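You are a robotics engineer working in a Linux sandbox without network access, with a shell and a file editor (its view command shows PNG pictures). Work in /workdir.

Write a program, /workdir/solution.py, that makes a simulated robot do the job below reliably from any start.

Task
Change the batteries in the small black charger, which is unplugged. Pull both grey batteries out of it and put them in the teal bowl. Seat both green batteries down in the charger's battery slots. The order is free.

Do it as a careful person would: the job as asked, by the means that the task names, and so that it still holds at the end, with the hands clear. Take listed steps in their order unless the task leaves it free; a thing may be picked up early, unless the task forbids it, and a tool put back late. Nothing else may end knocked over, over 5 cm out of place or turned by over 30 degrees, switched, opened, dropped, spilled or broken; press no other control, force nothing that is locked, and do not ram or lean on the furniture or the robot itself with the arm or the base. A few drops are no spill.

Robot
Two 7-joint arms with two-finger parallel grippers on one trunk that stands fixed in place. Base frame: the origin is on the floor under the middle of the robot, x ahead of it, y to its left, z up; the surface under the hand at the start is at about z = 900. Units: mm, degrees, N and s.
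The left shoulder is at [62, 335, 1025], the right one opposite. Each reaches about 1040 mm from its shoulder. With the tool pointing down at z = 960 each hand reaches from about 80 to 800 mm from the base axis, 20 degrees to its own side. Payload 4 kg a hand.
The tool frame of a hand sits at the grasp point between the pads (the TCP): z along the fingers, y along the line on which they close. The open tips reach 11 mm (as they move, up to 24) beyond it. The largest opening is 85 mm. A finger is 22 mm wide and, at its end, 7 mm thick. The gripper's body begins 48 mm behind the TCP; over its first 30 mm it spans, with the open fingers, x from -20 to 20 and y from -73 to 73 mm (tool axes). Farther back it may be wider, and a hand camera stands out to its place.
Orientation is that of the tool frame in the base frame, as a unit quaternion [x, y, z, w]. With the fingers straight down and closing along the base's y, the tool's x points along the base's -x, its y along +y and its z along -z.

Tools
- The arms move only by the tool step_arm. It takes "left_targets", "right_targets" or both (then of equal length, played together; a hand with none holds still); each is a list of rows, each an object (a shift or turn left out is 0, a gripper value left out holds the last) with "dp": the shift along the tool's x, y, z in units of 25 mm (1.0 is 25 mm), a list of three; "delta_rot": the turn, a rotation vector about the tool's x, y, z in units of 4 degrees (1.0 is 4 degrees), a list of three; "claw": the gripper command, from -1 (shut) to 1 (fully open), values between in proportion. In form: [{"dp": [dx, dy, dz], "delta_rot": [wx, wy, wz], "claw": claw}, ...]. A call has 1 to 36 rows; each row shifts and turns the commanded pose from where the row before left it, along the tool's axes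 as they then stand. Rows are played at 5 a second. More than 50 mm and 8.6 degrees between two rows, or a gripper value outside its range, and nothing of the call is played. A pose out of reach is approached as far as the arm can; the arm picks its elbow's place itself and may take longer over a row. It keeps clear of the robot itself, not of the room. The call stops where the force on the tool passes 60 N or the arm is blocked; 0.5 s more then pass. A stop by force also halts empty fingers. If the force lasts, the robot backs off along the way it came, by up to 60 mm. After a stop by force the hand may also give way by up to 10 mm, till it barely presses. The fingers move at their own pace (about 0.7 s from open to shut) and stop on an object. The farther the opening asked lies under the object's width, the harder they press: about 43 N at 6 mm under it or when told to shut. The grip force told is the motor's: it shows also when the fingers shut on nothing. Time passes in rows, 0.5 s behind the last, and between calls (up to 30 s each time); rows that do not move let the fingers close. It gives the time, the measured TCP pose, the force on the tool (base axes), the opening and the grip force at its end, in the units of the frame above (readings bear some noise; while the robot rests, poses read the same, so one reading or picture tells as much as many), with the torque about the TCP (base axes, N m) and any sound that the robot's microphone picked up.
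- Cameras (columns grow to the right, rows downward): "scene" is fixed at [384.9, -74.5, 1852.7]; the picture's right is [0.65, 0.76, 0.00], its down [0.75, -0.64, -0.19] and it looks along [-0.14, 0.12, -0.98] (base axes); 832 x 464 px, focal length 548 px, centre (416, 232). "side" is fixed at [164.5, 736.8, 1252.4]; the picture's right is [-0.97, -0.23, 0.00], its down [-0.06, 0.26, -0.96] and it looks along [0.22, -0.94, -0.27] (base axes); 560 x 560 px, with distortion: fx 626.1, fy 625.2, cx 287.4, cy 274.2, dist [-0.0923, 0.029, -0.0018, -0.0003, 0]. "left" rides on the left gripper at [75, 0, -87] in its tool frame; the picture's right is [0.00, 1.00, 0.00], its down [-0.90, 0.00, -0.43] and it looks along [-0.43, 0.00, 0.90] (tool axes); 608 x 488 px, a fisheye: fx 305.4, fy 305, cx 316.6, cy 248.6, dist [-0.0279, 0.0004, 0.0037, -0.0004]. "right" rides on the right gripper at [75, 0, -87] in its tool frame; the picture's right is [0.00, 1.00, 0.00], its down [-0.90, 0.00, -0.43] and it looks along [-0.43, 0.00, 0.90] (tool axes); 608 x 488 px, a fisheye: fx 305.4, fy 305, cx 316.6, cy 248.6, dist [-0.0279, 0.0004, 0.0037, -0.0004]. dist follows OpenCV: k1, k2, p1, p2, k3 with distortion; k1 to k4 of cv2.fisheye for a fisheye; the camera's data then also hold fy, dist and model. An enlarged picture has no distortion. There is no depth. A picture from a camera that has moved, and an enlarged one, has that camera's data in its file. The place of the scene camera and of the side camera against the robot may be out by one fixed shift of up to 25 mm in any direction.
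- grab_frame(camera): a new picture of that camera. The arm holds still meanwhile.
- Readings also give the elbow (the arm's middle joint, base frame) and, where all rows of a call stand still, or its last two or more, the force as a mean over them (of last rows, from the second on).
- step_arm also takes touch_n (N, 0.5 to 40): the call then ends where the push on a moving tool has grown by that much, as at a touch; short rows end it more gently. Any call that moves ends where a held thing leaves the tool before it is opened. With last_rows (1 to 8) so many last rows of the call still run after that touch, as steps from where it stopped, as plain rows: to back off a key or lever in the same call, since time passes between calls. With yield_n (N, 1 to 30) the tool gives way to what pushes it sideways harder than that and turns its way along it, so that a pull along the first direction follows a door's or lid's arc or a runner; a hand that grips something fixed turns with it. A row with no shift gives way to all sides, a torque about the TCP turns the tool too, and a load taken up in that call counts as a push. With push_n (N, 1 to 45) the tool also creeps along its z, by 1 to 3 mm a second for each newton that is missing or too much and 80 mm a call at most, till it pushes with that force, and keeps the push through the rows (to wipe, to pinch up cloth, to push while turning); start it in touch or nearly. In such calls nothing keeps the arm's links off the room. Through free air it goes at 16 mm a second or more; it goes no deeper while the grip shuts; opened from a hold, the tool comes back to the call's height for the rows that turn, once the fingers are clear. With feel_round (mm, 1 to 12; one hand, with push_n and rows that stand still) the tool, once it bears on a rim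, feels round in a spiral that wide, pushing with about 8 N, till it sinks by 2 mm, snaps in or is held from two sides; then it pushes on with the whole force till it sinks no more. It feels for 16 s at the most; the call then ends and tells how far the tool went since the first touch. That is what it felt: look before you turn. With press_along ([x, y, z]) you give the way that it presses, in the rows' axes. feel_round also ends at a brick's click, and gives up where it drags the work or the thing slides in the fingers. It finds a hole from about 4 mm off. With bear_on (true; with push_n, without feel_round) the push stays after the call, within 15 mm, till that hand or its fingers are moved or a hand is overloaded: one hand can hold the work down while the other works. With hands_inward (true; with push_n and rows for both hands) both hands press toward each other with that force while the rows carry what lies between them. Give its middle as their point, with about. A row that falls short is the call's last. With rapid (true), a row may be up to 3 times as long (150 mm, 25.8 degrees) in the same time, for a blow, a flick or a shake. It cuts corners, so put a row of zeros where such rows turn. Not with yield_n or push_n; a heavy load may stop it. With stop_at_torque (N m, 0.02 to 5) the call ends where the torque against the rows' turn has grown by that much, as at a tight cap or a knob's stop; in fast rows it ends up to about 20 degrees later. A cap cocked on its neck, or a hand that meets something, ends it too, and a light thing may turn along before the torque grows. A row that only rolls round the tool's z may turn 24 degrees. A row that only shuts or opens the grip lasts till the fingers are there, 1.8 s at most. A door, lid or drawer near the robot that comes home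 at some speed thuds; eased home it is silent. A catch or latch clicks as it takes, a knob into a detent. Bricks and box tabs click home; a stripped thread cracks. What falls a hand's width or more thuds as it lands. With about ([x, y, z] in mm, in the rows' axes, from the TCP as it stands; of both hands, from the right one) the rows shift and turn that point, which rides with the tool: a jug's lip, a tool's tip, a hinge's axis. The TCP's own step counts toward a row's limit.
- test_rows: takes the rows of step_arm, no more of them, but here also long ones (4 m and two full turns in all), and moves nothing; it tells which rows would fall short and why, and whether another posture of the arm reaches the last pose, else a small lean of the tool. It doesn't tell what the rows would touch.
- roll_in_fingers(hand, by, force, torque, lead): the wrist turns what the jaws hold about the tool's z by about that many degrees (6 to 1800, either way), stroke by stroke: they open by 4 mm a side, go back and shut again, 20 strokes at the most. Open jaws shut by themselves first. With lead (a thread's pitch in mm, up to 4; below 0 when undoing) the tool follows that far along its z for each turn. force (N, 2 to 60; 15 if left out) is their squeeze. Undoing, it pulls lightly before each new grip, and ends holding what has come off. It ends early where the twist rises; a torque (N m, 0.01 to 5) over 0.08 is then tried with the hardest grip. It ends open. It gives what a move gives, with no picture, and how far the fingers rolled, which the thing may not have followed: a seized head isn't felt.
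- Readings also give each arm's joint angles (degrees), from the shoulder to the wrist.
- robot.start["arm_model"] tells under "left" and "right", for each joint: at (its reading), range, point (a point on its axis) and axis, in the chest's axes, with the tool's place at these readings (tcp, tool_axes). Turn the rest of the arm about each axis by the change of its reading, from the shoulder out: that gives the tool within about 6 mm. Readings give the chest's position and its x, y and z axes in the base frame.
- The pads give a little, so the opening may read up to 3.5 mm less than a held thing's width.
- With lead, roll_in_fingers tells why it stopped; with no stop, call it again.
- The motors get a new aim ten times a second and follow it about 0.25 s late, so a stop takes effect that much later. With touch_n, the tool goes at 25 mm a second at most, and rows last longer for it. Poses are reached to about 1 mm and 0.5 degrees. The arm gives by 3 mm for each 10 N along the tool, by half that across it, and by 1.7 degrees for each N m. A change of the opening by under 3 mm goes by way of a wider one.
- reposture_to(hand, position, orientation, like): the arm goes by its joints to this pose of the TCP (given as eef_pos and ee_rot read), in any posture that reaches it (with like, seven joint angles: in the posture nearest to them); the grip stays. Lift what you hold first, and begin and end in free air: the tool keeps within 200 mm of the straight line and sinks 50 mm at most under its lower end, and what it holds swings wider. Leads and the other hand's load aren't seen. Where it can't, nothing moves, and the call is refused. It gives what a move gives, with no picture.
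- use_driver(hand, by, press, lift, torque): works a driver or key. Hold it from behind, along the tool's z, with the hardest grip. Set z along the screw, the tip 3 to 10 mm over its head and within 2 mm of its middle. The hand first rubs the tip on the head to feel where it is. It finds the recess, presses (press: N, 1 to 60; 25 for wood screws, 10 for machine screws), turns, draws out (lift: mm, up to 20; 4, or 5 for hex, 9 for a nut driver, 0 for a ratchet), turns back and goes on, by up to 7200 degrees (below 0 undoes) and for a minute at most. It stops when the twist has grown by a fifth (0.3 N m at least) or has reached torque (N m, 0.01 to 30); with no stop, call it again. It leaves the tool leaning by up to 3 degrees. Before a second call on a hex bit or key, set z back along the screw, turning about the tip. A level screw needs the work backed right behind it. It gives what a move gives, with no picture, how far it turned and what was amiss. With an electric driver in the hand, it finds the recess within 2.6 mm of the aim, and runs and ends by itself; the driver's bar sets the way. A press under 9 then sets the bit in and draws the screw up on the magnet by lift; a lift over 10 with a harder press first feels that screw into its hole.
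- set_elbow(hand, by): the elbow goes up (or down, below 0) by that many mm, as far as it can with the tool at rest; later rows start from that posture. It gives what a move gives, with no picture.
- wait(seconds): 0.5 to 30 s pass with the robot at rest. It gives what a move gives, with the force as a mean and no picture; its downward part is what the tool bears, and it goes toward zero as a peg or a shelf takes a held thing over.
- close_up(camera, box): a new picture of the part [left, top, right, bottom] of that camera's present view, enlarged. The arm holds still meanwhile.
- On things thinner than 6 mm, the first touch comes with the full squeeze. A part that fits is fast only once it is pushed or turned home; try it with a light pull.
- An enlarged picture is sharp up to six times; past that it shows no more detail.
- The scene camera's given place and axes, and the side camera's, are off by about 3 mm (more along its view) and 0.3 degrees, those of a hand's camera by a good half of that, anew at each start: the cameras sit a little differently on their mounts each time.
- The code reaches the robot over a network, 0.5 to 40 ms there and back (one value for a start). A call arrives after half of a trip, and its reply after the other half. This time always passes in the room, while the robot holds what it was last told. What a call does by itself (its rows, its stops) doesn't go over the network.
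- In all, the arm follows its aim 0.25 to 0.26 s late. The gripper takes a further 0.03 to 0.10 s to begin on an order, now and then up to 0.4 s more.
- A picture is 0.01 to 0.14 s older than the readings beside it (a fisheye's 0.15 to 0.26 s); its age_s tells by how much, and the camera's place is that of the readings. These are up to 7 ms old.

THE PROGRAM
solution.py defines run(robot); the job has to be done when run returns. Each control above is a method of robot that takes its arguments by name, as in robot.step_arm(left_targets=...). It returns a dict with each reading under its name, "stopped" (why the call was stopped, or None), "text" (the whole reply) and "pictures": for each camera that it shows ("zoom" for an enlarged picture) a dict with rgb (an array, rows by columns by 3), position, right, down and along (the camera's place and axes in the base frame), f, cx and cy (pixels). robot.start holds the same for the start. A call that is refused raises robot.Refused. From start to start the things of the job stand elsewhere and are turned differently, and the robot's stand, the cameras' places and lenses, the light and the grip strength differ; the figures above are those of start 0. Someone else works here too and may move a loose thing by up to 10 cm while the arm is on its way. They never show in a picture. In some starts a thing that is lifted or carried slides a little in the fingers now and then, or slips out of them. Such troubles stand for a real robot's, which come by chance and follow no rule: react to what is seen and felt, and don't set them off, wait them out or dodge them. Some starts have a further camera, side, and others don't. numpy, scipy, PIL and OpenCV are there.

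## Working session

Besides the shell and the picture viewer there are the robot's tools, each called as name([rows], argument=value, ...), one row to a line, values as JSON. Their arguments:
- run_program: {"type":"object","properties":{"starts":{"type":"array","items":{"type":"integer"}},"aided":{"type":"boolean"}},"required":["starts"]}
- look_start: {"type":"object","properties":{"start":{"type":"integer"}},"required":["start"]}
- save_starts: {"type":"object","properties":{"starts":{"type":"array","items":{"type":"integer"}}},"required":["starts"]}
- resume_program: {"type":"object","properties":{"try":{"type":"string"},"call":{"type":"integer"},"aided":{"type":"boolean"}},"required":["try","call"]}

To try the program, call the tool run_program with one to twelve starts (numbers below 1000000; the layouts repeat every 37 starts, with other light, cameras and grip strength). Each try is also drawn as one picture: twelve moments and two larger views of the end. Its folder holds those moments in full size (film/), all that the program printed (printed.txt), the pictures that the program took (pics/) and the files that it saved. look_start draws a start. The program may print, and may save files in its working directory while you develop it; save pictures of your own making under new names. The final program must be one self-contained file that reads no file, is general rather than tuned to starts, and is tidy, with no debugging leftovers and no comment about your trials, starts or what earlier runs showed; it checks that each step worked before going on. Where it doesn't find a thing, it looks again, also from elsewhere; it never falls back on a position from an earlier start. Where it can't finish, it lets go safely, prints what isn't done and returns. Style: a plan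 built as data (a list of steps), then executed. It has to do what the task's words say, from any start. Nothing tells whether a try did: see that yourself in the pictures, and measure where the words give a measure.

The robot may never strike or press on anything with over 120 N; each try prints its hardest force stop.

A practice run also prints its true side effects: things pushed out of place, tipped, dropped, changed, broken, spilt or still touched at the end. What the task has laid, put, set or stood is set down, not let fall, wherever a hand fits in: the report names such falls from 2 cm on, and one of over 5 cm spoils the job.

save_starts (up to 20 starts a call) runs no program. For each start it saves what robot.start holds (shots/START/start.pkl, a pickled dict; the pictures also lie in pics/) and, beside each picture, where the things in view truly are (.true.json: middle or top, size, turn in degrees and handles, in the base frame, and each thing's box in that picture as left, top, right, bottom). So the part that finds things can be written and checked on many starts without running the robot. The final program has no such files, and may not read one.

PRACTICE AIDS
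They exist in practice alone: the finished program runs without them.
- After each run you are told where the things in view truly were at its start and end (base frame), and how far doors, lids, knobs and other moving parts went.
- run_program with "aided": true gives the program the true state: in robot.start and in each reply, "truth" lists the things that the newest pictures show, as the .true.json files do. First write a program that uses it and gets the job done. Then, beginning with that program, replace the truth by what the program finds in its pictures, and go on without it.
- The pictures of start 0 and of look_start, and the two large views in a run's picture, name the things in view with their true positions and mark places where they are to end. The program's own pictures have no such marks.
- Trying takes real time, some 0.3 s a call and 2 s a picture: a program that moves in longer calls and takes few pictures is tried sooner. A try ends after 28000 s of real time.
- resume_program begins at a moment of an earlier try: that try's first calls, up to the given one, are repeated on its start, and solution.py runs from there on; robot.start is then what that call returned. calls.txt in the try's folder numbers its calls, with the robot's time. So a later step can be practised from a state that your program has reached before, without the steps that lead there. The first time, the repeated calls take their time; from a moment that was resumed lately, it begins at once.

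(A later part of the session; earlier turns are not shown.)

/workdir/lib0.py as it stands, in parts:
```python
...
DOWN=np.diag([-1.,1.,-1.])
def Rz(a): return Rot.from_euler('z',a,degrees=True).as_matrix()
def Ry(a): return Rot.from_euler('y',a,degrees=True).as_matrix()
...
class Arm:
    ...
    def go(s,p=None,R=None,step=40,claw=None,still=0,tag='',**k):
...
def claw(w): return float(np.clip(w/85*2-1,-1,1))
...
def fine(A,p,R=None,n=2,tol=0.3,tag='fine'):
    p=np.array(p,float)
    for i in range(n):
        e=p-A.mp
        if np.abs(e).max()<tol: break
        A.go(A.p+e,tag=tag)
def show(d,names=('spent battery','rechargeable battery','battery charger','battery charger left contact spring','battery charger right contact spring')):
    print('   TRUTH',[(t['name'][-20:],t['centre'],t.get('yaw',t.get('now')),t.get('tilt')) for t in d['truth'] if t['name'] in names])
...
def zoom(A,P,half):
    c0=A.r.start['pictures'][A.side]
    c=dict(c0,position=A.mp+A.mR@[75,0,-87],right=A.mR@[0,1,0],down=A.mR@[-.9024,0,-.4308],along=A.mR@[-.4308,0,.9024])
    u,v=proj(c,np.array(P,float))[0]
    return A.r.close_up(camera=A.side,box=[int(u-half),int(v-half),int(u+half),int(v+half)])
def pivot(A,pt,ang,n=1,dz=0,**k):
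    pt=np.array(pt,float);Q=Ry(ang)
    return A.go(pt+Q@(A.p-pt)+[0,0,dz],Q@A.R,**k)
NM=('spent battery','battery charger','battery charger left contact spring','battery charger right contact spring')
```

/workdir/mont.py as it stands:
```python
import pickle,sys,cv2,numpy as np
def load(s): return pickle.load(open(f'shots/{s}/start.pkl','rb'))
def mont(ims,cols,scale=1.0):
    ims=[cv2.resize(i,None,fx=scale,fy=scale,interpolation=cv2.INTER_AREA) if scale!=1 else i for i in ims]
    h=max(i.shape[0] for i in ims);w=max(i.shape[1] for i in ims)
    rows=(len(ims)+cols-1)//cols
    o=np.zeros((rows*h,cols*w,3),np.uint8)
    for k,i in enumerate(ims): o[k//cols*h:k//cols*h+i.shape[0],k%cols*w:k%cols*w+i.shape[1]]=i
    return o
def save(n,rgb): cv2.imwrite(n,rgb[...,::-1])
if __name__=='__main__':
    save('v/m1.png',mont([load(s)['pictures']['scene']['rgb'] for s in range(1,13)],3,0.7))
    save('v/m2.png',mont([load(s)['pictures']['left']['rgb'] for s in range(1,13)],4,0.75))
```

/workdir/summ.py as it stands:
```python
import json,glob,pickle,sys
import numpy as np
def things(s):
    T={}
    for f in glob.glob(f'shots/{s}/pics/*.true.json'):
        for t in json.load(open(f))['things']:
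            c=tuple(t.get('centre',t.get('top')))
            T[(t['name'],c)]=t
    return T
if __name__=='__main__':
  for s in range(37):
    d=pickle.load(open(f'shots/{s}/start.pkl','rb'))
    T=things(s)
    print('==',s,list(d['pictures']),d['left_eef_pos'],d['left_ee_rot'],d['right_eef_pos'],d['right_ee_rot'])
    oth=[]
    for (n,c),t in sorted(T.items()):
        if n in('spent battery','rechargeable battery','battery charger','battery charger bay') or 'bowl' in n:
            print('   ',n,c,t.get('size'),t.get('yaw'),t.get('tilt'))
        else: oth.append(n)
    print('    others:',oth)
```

View /workdir/v/m1.png

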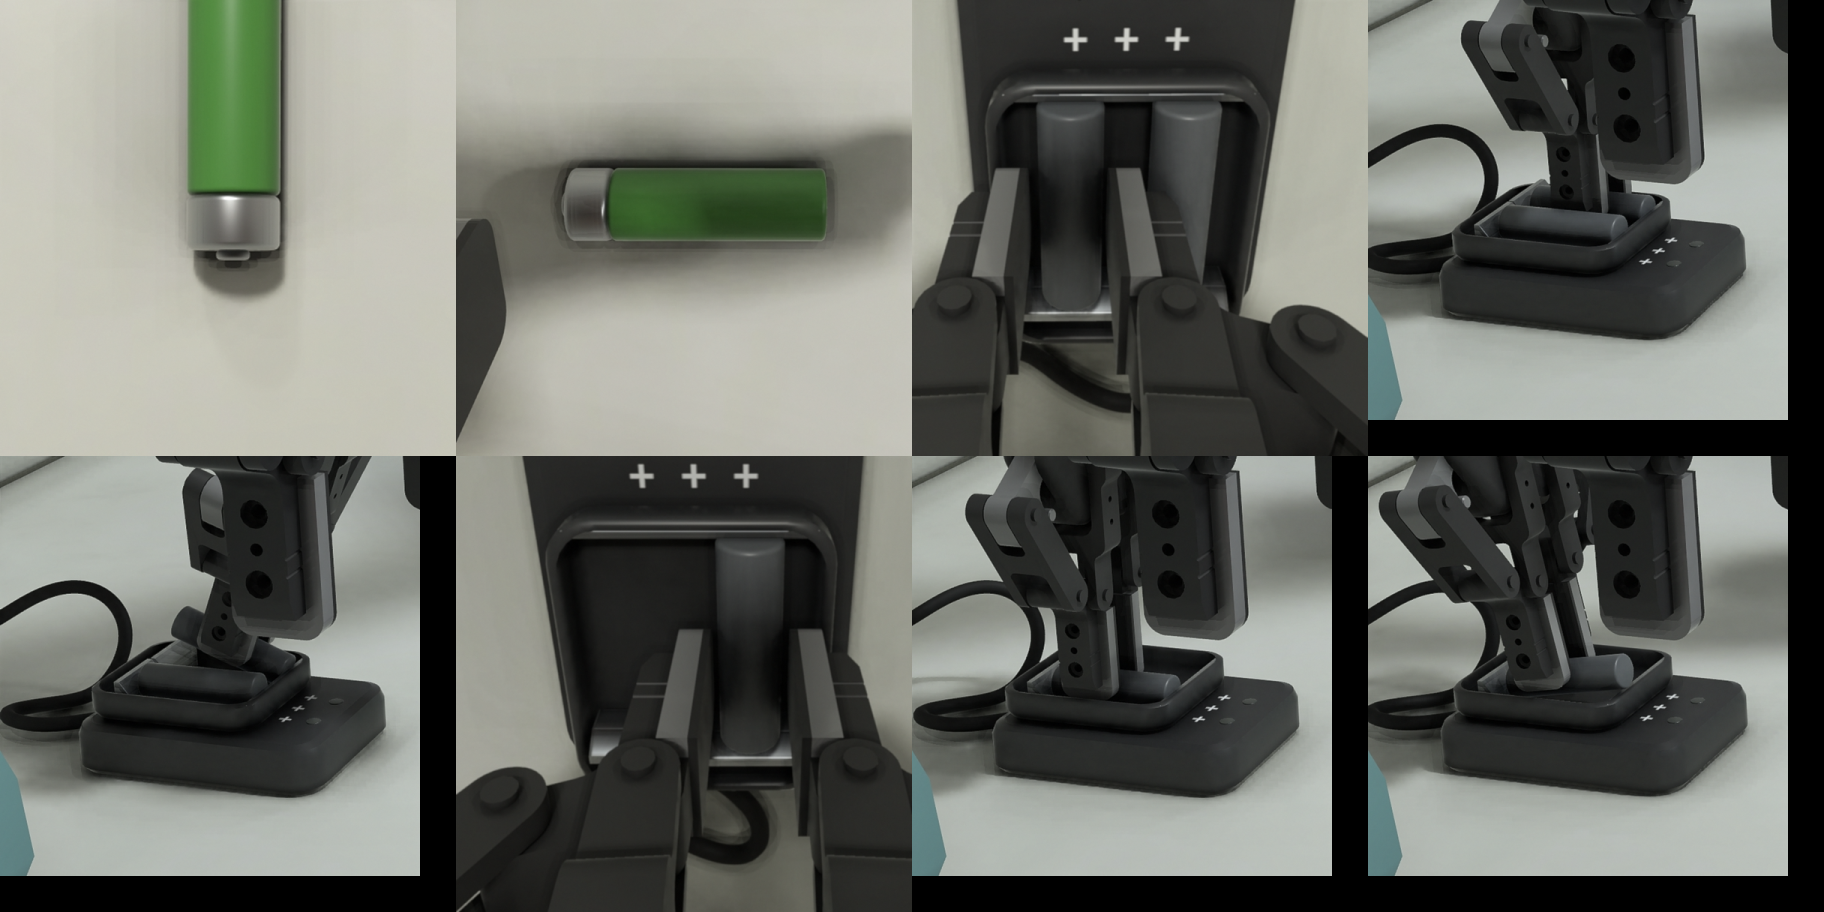

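View /workdir/v/m2.png

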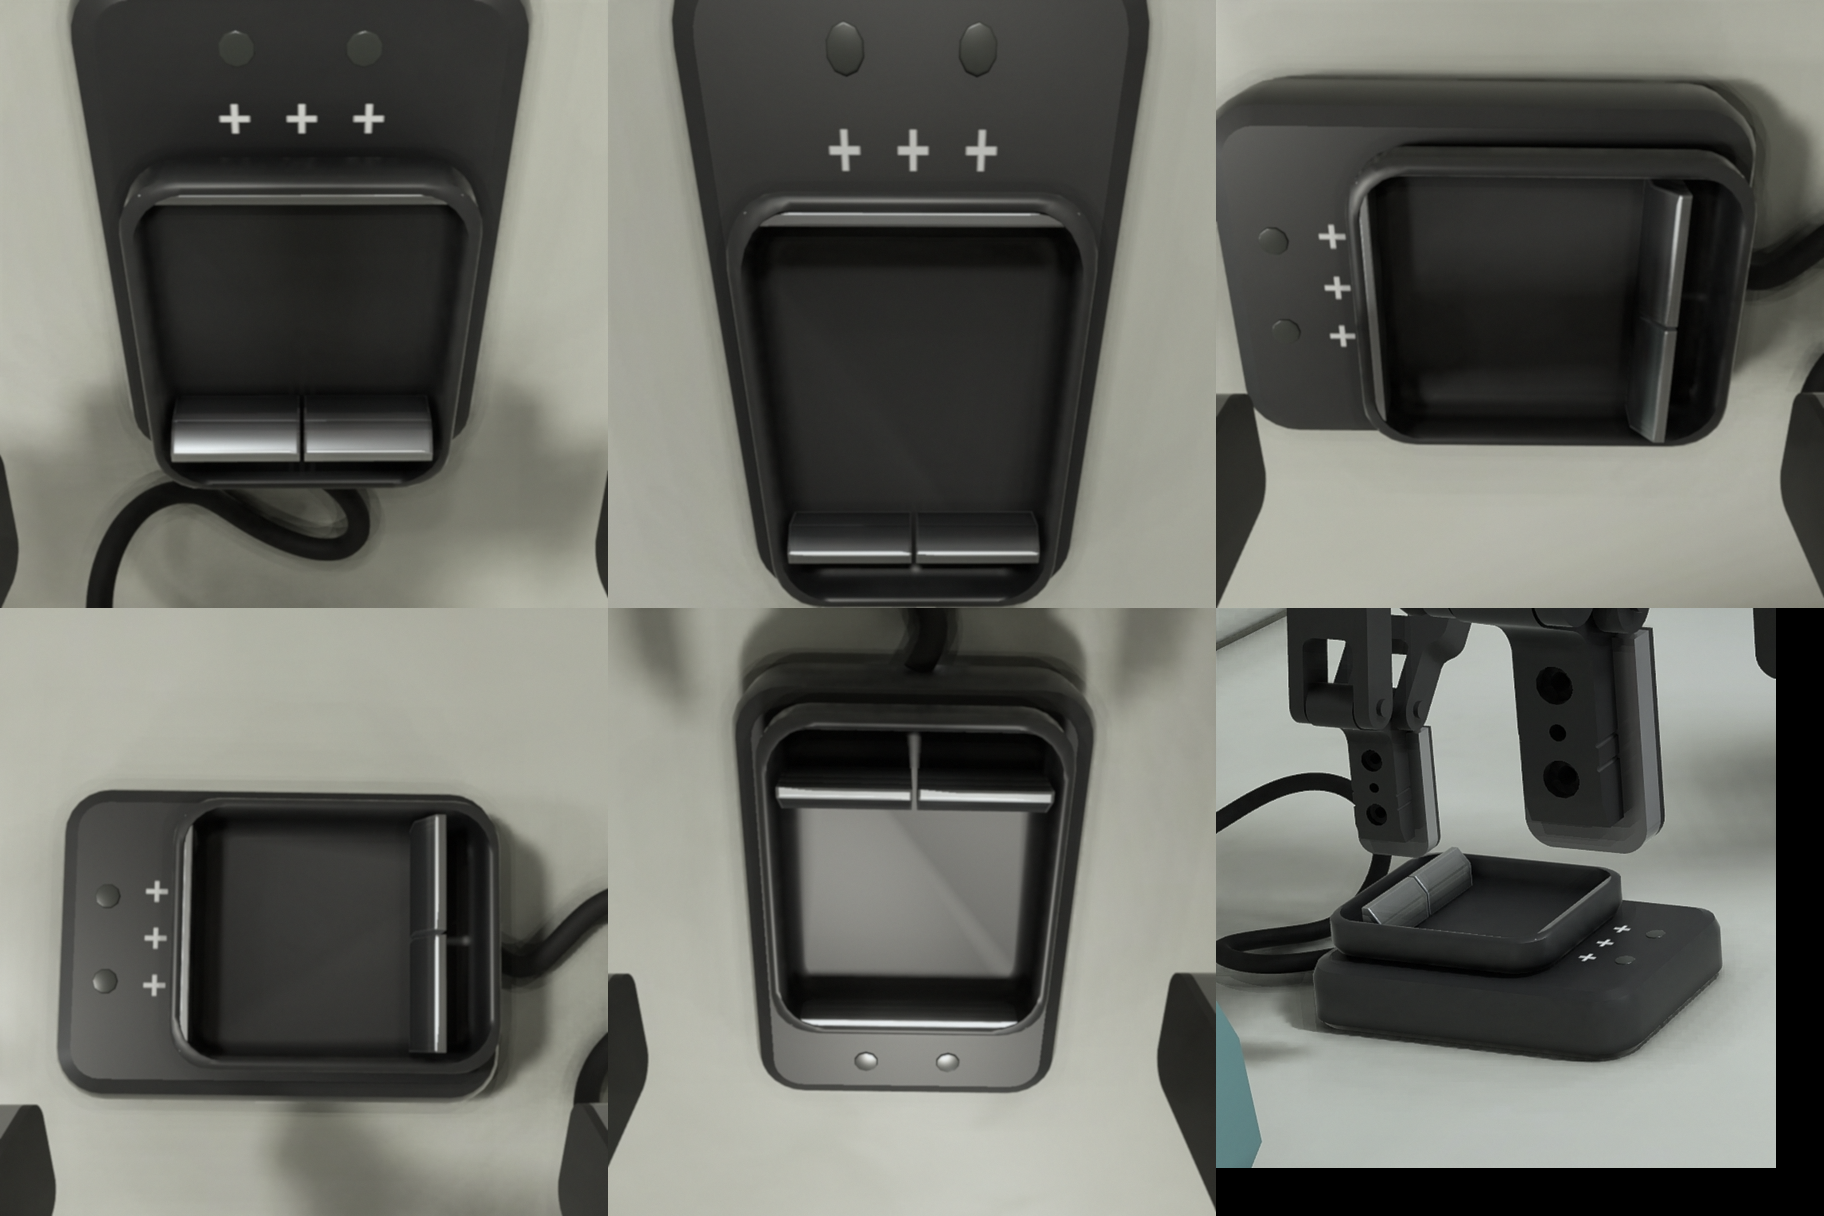

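```bash
cd /workdir; cat > t1.py <<'E'
from summ import *
for s in range(37):
    T=things(s);g=lambda n:[np.array(c) for (m,c) in T if m==n]
    c=g('battery charger')[0]
    f=lambda n:[tuple(map(int,(p-c)[:2])) for p in g(n)]
    print(s,tuple(map(int,c[:2])),'iron',f('iron'),'can',f('empty drink can'),'lever',f('can crusher lever'),'bowl',f('teal baby bowl'),'green',f('rechargeable battery'))
E
python3 t1.py; python3 -c "
from mont import *
save('v/m1.png',mont([load(s)['pictures']['side']['rgb'] for s in range(1,13)],4,0.8))"
```

```text
0 (580, 30) iron [(60, 270)] can [(-180, -300)] lever [(8, -480)] bowl [(-240, -163)] green [(-238, 195), (-124, 189)]
1 (630, -20) iron [(60, 270)] can [(-180, -300)] lever [] bowl [(-244, -21)] green [(-73, 324), (-231, 161)]
2 (580, 30) iron [(60, 270)] can [(-180, -300)] lever [(8, -480)] bowl [(-3, -319)] green [(-91, 130), (-148, -10)]
3 (580, 80) iron [(60, 270)] can [(-180, -300)] lever [(8, -480)] bowl [(66, -285)] green [(-83, 74), (-43, 193)]
4 (530, 30) iron [(60, 270)] can [(-180, -300)] lever [(8, -480)] bowl [(50, -147)] green [(-92, 173), (-13, 101)]
5 (530, 30) iron [(60, 270)] can [(-180, -300)] lever [(8, -480)] bowl [(-143, -107)] green [(-199, 54), (-165, 150)]
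6 (630, 30) iron [(60, 270)] can [(-180, -300)] lever [(8, -480)] bowl [(-7, -256)] green [(-181, 267), (-31, -103)]
7 (530, 30) iron [(60, 270)] can [(-180, -300)] lever [(8, -480)] bowl [(-183, -99)] green [(-206, 292), (28, 106)]
8 (630, 30) iron [(60, 270)] can [(-180, -300)] lever [] bowl [(-214, -119)] green [(-104, 264), (-161, 103)]
9 (530, 30) iron [(60, 270)] can [(-180, -300)] lever [(8, -480)] bowl [(-237, -76)] green [(-256, 203), (-110, -66)]
10 (580, 30) iron [(60, 270)] can [(-180, -300)] lever [(8, -480)] bowl [(-64, -350)] green [(-134, 90), (-284, -42)]
11 (530, 30) iron [(60, 270)] can [(-180, -300)] lever [(8, -480)] bowl [(-41, -121)] green [(-91, 281), (-126, 188)]
12 (630, 80) iron [(60, 270)] can [(-180, -300)] lever [(8, -480)] bowl [(-218, -168)] green [(-261, 199), (-146, -18)]
13 (580, 30) iron [(60, 270)] can [(-180, -300)] lever [(8, -480)] bowl [(-7, -235)] green [(-171, 354), (-14, -86)]
14 (580, -20) iron [(60, 270)] can [(-180, -300)] lever [(8, -480)] bowl [(-192, -97)] green [(-218, 70), (-75, -61)]
15 (530, 30) iron [(60, 270)] can [(-180, -300)] lever [(8, -480)] bowl [(-41, -238)] green [(-224, 200), (-227, -160)]
16 (580, 30) iron [(60, 270)] can [(-180, -300)] lever [(8, -480)] bowl [(-120, -129)] green [(-153, 303), (-276, -16)]
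17 (530, 30) iron [(60, 270)] can [(-180, -300)] lever [(8, -480)] bowl [(-134, -136)] green [(-284, 312), (-58, 84)]
18 (630, 30) iron [(60, 270)] can [(-180, -300)] lever [(8, -480)] bowl [(-60, -304)] green [(-89, 131), (-187, -162)]
19 (580, 30) iron [(60, 270)] can [(-180, -300)] lever [(8, -480)] bowl [(-14, -157)] green [(-248, 241), (-103, 152)]
20 (630, 30) iron [(60, 270)] can [(-180, -300)] lever [] bowl [(-225, 45)] green [(-262, 147), (-90, 193)]
21 (580, 30) iron [] can [(-180, -300)] lever [(8, -480)] bowl [(122, -136)] green [(-140, 195), (-204, 246)]
22 (580, -20) iron [(60, 270)] can [(-180, -300)] lever [(8, -480)] bowl [(-150, -57)] green [(-244, 294), (-271, -120)]
23 (580, 30) iron [(60, 270)] can [(-180, -300)] lever [(8, -480)] bowl [(40, -315)] green [(-138, 318), (-193, 4)]
24 (580, 80) iron [(60, 270)] can [(-180, -300)] lever [(8, -480)] bowl [(-133, -139)] green [(-273, 103), (-250, -51)]
25 (580, 30) iron [(60, 270)] can [(-180, -300)] lever [(8, -480)] bowl [(-27, -221)] green [(-133, 285), (-219, -4)]
26 (580, 30) iron [(60, 270)] can [(-180, -300)] lever [(8, -480)] bowl [(-167, -155)] green [(-238, 218), (-134, 55)]
27 (530, 80) iron [(60, 270)] can [(-180, -300)] lever [(8, -480)] bowl [(-208, -101)] green [(-280, 183), (-65, -66)]
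28 (530, -20) iron [(60, 270)] can [(-180, -300)] lever [(8, -480)] bowl [(2, -259)] green [(-104, 267), (-129, -114)]
29 (580, -20) iron [(60, 270)] can [(-180, -300)] lever [(8, -480)] bowl [(-229, -132)] green [(-262, 157), (50, 74)]
30 (530, 80) iron [(60, 270)] can [(-180, -300)] lever [(8, -480)] bowl [(-179, -161)] green [(-170, 298), (-125, -7)]
31 (580, 80) iron [(60, 270)] can [(-180, -300)] lever [(8, -480)] bowl [(-215, -112)] green [(-82, 131), (-144, 213)]
32 (530, 30) iron [(60, 270)] can [(-180, -300)] lever [(8, -480)] bowl [(-202, -112)] green [(-267, 195), (-89, 149)]
33 (630, 80) iron [(60, 270)] can [(-180, -300)] lever [(8, -480)] bowl [(-220, -74)] green [(-147, 356), (-170, 147)]
34 (630, -20) iron [(60, 270)] can [(-180, -300)] lever [(8, -480)] bowl [(87, -267)] green [(-192, 338), (-229, -196)]
35 (580, 30) iron [(60, 270)] can [(-180, -300)] lever [] bowl [(-79, -170)] green [(-218, 336), (-95, 124)]
36 (580, 30) iron [(60, 270)] can [(-180, -300)] lever [(8, -480)] bowl [(43, -155)] green [(-222, 304), (-178, -43)]
```

View /workdir/v/m1.png

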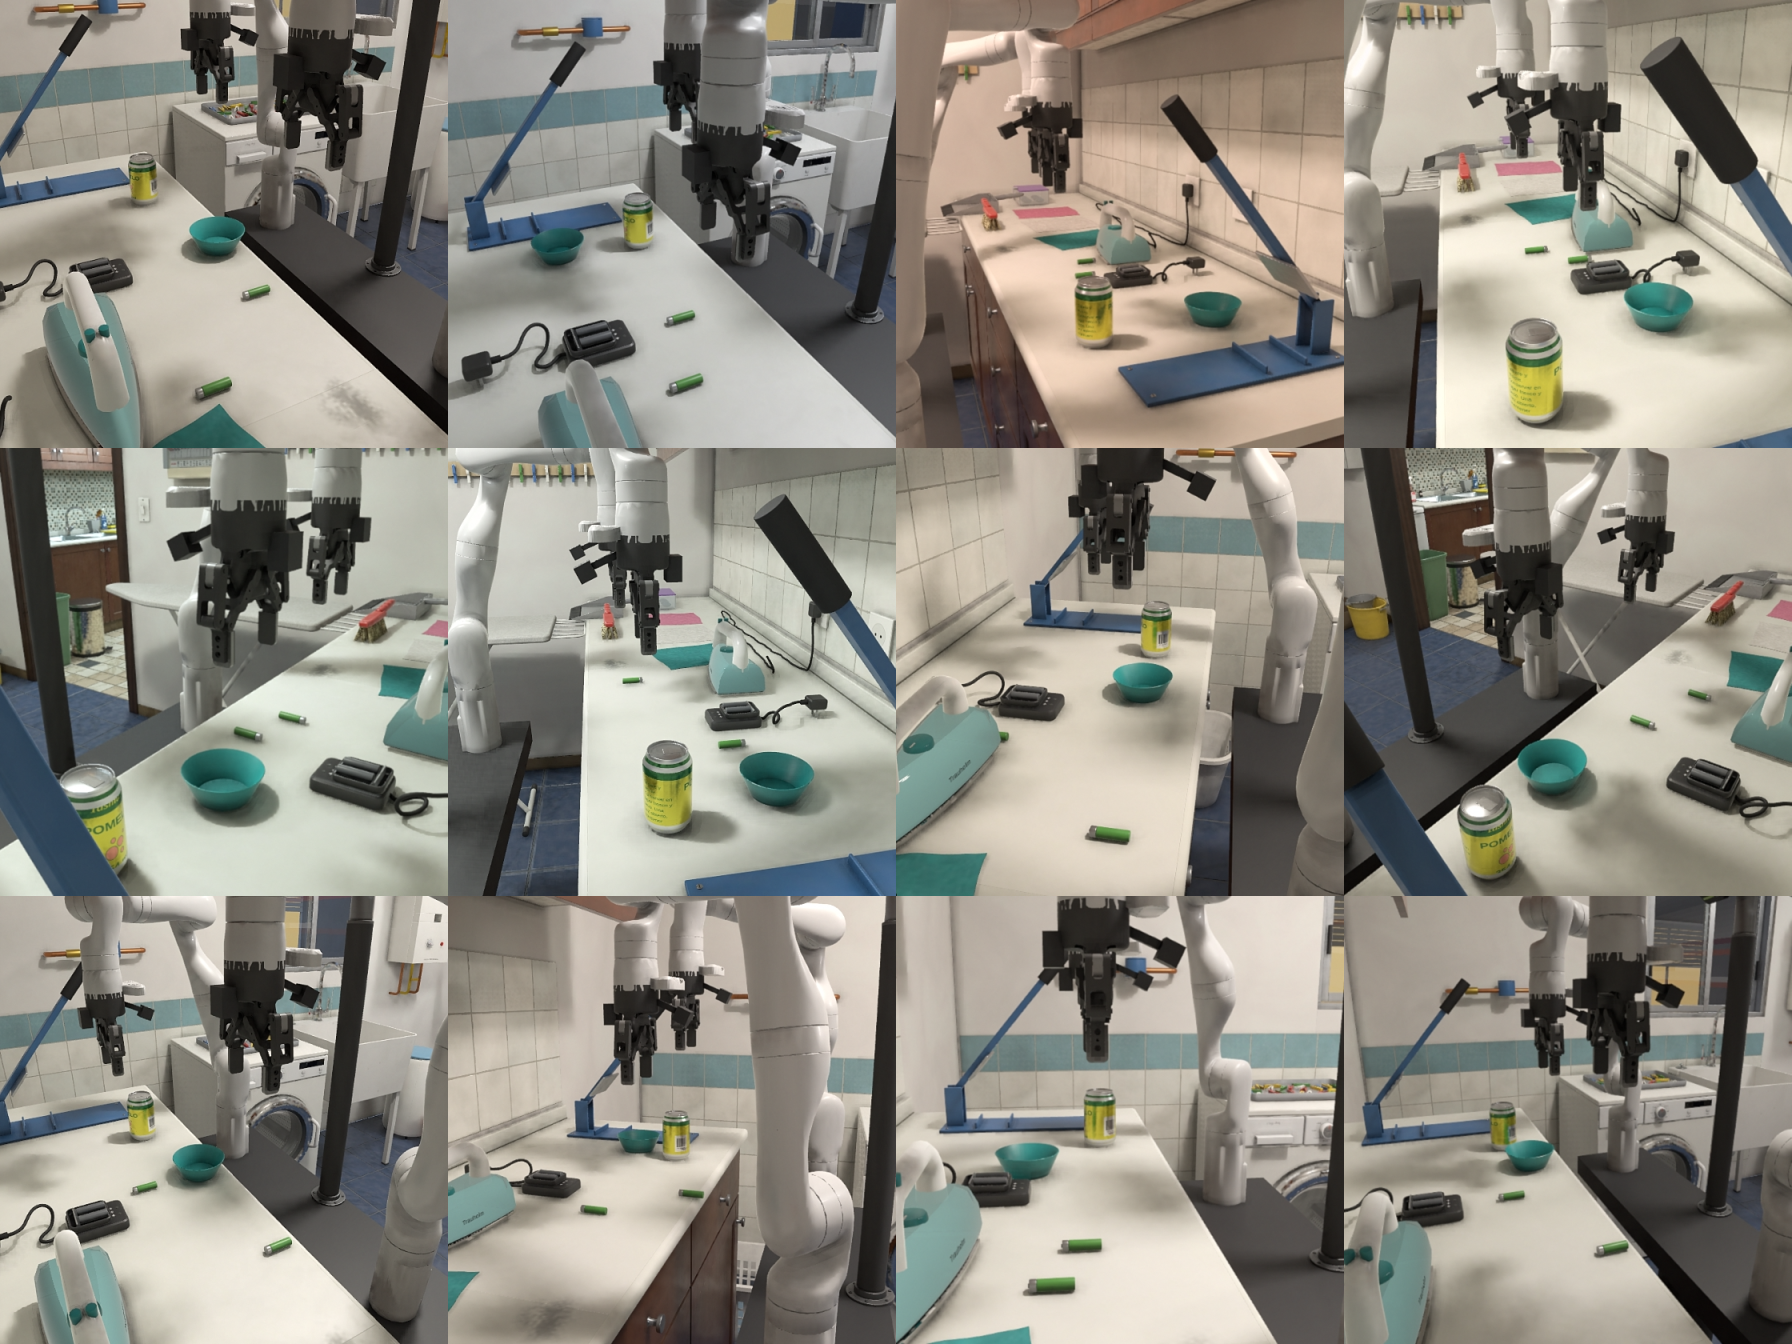

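```bash
cd /workdir; cat > body.py <<'E'
def run(robot):
    L=Arm(robot,'left');A=Arm(robot,'right')
    L.go([310,150,1050],claw=claw(22),still=3)
    robot.close_up(camera='side',box=[150,40,450,400])
    L.go(R=Rz(90)@DOWN);robot.close_up(camera='side',box=[150,40,450,400]);robot.close_up(camera='side',box=[230,270,350,390])
    L.go(claw=1,still=3);robot.close_up(camera='side',box=[150,40,450,400])
    L.go([300,300,1100],Rz(30)@DOWN)
    A.go([587,18,1020],claw=claw(15))
    for y in (18,42):
        A.go([587,y,968],Ry(-5)@DOWN,claw=claw(15));fine(A,[587-2,y,968],n=2)
        d=A.go(A.p+[0,0,-19],touch_n=6,step=2,tag='down',still=2);show(d,NM)
        d=A.go(claw=-1,still=3,tag='grip');show(d,NM)
        d=A.go(A.p+[0,0,-1],tag='sink',still=3);show(d,NM)
        pt=np.array([587-25,y,925.])
        for i in range(2):
            d=pivot(A,pt,-5,still=2,tag='pivot');show(d,NM)
        d=A.go(A.p+[0,0,40]);show(d,NM)
        A.go([340,-133+(y-30),1020],Ry(-5)@DOWN)
        A.go([340,-133+(y-30),950])
        d=A.go(A.p+[0,0,-25],touch_n=3,step=2,tag='bowl');show(d,NM)
        d=A.go(claw=claw(18),still=3)
        d=A.go(A.p+[0,0,80]);show(d,NM)
        if y==18: A.go([587,30,1020])
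    A.go([300,-280,1120],Rz(-30)@DOWN)
    G=('rechargeable battery',)+NM[1:]
    L.go([456,219,1000],DOWN,claw=claw(30));L.go([456,219,945]);fine(L,[456,219,945]);d=L.go(L.p+[0,0,-19],step=5,still=2)
    d=L.go(claw=-1,still=3,tag='grip');show(d,G)
    L.go([456,219,1000]);L.go([500,100,1000]);L.go([500,100,1000],Rz(90)@DOWN);L.go([588,18,1000],Rz(180)@DOWN)
    zoom(L,[587,30,935],110)
    L.go([589,18,965]);fine(L,[589,18,965]);d=zoom(L,[587,30,935],110);show(d,G)
    print('RESUME')
    for i in range(11):
        d=L.go(L.p+[0,0,-1.5],still=3,tag='ins');show(d,G)
    d=zoom(L,[587,30,935],110)
    d=L.go(claw=claw(16.5),still=3);show(d,G)
    d=L.go(L.p+[0,0,25],still=3);show(d,G)
    d=zoom(L,[587,30,935],110)
    L.go([587,42,975],claw=-1,still=3);d=L.go([587,42,940],touch_n=4,step=2,tag='floor')
    L.go([587,42,975]);L.go([587,18,975]);d=L.go([587,18,940],touch_n=10,step=2,tag='top');show(d,G)
    L.go([587,18,1000])
    d=L.go([760,-60,1000]);print(d['text'])
    d=L.go(L.p+[-100,0,0]);print(d['text'])
E
cat lib0.py body.py > solution.py
```

```text
(no output)
```

run_program(starts=[0], aided=true)

```text
start 0: the program ran to its end; ended at 105 s after 77 calls; force stops 0; side effects: none; picture: runs/006_start0/film.png
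truly, at the start (base frame, mm): spent battery middle [587.0, 18.0, 932.0], turned 90.0 degrees; teal baby bowl middle [340.0, -133.0, 921.0], turned -40.0 degrees; spent battery middle [587.0, 42.0, 932.0], turned 90.0 degrees; rechargeable battery middle [342.0, 225.0, 907.0], turned 90.0 degrees; battery charger bay top [587.0, 30.0, 921.0], turned -90.0 degrees; rechargeable battery middle [456.0, 219.0, 907.0], turned 90.0 degrees; empty drink can middle [400.0, -270.0, 957.0], turned 90.0 degrees; battery charger right contact spring middle [615.0, 17.0, 928.0], slid to 0.9 (shut 0.0, open 4.0); battery charger middle [580.0, 30.0, 916.0], turned -90.0 degrees; battery charger left contact spring middle [615.0, 43.0, 928.0], slid to 0.9 (shut 0.0, open 4.0); can crusher lever middle [588.0, -450.0, 1153.0], turned to 50.0 degrees (shut -8.0, open 50.0); battery charger cord middle [674.0, 14.0, 922.0]; iron heat dial middle [640.0, 285.0, 979.0], turned to 0.0 degrees (shut 0.0, open 270.0); iron middle [640.0, 300.0, 976.0], turned -90.0 degrees; battery charger plug middle [760.0, 30.0, 921.0], turned -90.0 degrees; dog unit drawer middle [491.0, -321.0, 756.0], slid to 0.0 (shut 0.0, open 400.0)
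truly, at the end (base frame, mm): spent battery middle [341.0, -152.0, 911.0], turned 91.0 degrees; teal baby bowl middle [340.0, -133.0, 921.0], turned -40.0 degrees; spent battery middle [339.0, -119.0, 911.0], turned 90.0 degrees; rechargeable battery middle [342.0, 225.0, 907.0], turned 90.0 degrees; battery charger bay top [585.0, 28.0, 921.0], turned -90.0 degrees; rechargeable battery middle [590.0, 19.0, 937.0], turned -95.0 degrees; battery charger right contact spring middle [612.0, 15.0, 928.0], slid to -0.0 (shut 0.0, open 4.0); battery charger middle [578.0, 28.0, 916.0], turned -90.0 degrees; battery charger left contact spring middle [611.0, 41.0, 928.0], slid to -0.0 (shut 0.0, open 4.0); battery charger cord middle [673.0, 13.0, 922.0]; empty drink can middle [400.0, -270.0, 957.0], turned 90.0 degrees; battery charger plug middle [760.0, 30.0, 921.0], turned -89.0 degrees; iron heat dial middle [640.0, 285.0, 979.0], turned to 0.0 degrees (shut 0.0, open 270.0); iron middle [640.0, 300.0, 976.0], turned -90.0 degrees; can crusher lever middle [588.0, -450.0, 1153.0], turned to 50.0 degrees (shut -8.0, open 50.0); nappy unit top drawer middle [492.0, 254.0, 758.0], slid to 0.0 (shut 0.0, open 400.0)
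truly, parts that move: battery charger right contact spring slides from 0 (shut) to 4 (open) mm: 0.9 at the start, -0 to 1.3 on the way, -0 at the end; battery charger left contact spring slides from 0 (shut) to 4 (open) mm: 0.9 at the start, -0 to 1.3 on the way, -0 at the end; can crusher lever turns from -8 (shut) to 50 (open) degrees: 50 at the start, 50 to 50 on the way, 50 at the end; iron heat dial turns from 0 (shut) to 270 (open) degrees: 0 at the start, 0 to 0 on the way, 0 at the end; dog unit drawer slides from 0 (shut) to 400 (open) mm: 0 at the start, 0 to 0 on the way, 0 at the end; nappy unit top drawer slides from 0 (shut) to 400 (open) mm: 0 at the start, 0 to 0 on the way, 0 at the end
: the force on the tool changed by as much as was asked; the commanded pose now lies on the row's line, as far along as the tool got 
   TRUTH [('rechargeable battery', [342.0, 225.0, 907.0], 90.0, 0), ('rechargeable battery', [590.0, 19.0, 936.0], -95.0, 21), ('right contact spring', [612.0, 15.0, 928.0], -0.0, None), (' left contact spring', [611.0, 41.0, 928.0], -0.0, None), ('battery charger', [578.0, 28.0, 916.0], -90.0, 0)]
 left t 101.8 cmd [ 587.   18. 1000.] at [586.8  18.7 999.5] rot [0. 0. 0.] F [-1.1  0.3 -1. ] T [-0.02 -0.05 -0.03] w 0.0 g 32.4 stop None 
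 left t 103.4 cmd [ 760.  -60. 1000.] at [649.   -9.2 998.7] rot [-0.2  0.2 -0. ] F [-0.8  0.  -0.2] T [-0.02 -0.04 -0.06] w 0.0 g 32.9 stop None 
time_s: 103.4
left_eef_pos: [649.0, -9.2, 998.7]
left_ee_rot: [1.0, 0.002, 0.002, 0.001]
left_force: [-0.8, 0.0, -0.2]
left_torque: [-0.02, -0.04, -0.06]
left_width: 0.0
left_grasp_force: 32.9
left_joint angles: [30.8, 65.9, 39.3, 2.4, -38.7, 112.0, -29.3]
left_elbow: [395.4, 137.1, 1192.8]
left hand out of reach, approached as far as the arm can: row 2 (row 2: joint 4 at its end (1 is at the shoulder); short by 8.0 mm and 0.0 degrees)
right_eef_pos: [302.1, -280.3, 1122.8]
right_ee_rot: [0.26, 0.966, -0.001, -0.001]
right_force: [1.2, -0.5, -0.1]
right_torque: [-0.01, -0.04, 0.0]
right_width: 18.5
right_grasp_force: 0.1
right_joint angles: [-4.3, -9.0, -12.5, 100.2, -2.0, 88.7, 141.8]
right_elbow: [-9.4, -332.1, 1437.7]
left joints allow a turn about the tool's z of: [200.0, -140.0]
chest position: [0.2, -0.1, 1024.7]
chest axes: [[1.0, 0.0, 0.0], [0.0, 1.0, 0.0], [0.0, 0.0, 1.0]]
 left t 105.2 cmd [ 660.  -60. 1000.] at [548.6  -7.8 997. ] rot [-0.3  0.1 -0. ] F [ 0.1 -0.7 -0.1] T [0.04 0.02 0.02] w 0.0 g 32.8 stop None 
time_s: 105.2
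left_eef_pos: [548.6, -7.8, 997.0]
left_ee_rot: [1.0, 0.002, 0.003, 0.002]
left_force: [0.1, -0.7, -0.1]
left_torque: [0.04, 0.02, 0.02]
left_width: 0.0
left_grasp_force: 32.8
left_joint angles: [52.2, 45.1, 42.8, 55.5, -28.9, 88.0, -18.3]
left_elbow: [252.4, 95.2, 1318.9]
right_eef_pos: [302.3, -280.3, 1122.7]
right_ee_rot: [0.26, 0.965, 0.0, -0.002]
right_force: [0.1, 0.0, -0.6]
right_torque: [-0.02, 0.02, 0.04]
right_width: 18.5
right_grasp_force: 0.2
right_joint angles: [-4.3, -8.9, -12.5, 100.2, -2.0, 88.8, 141.8]
right_elbow: [-9.4, -332.1, 1437.7]
left joints allow a turn about the tool's z of: [210.0, -170.0]
chest position: [0.2, -0.1, 1024.7]
chest axes: [[1.0, 0.0, 0.0], [0.0, 1.0, 0.0], [0.0, 0.0, 1.0]]
```

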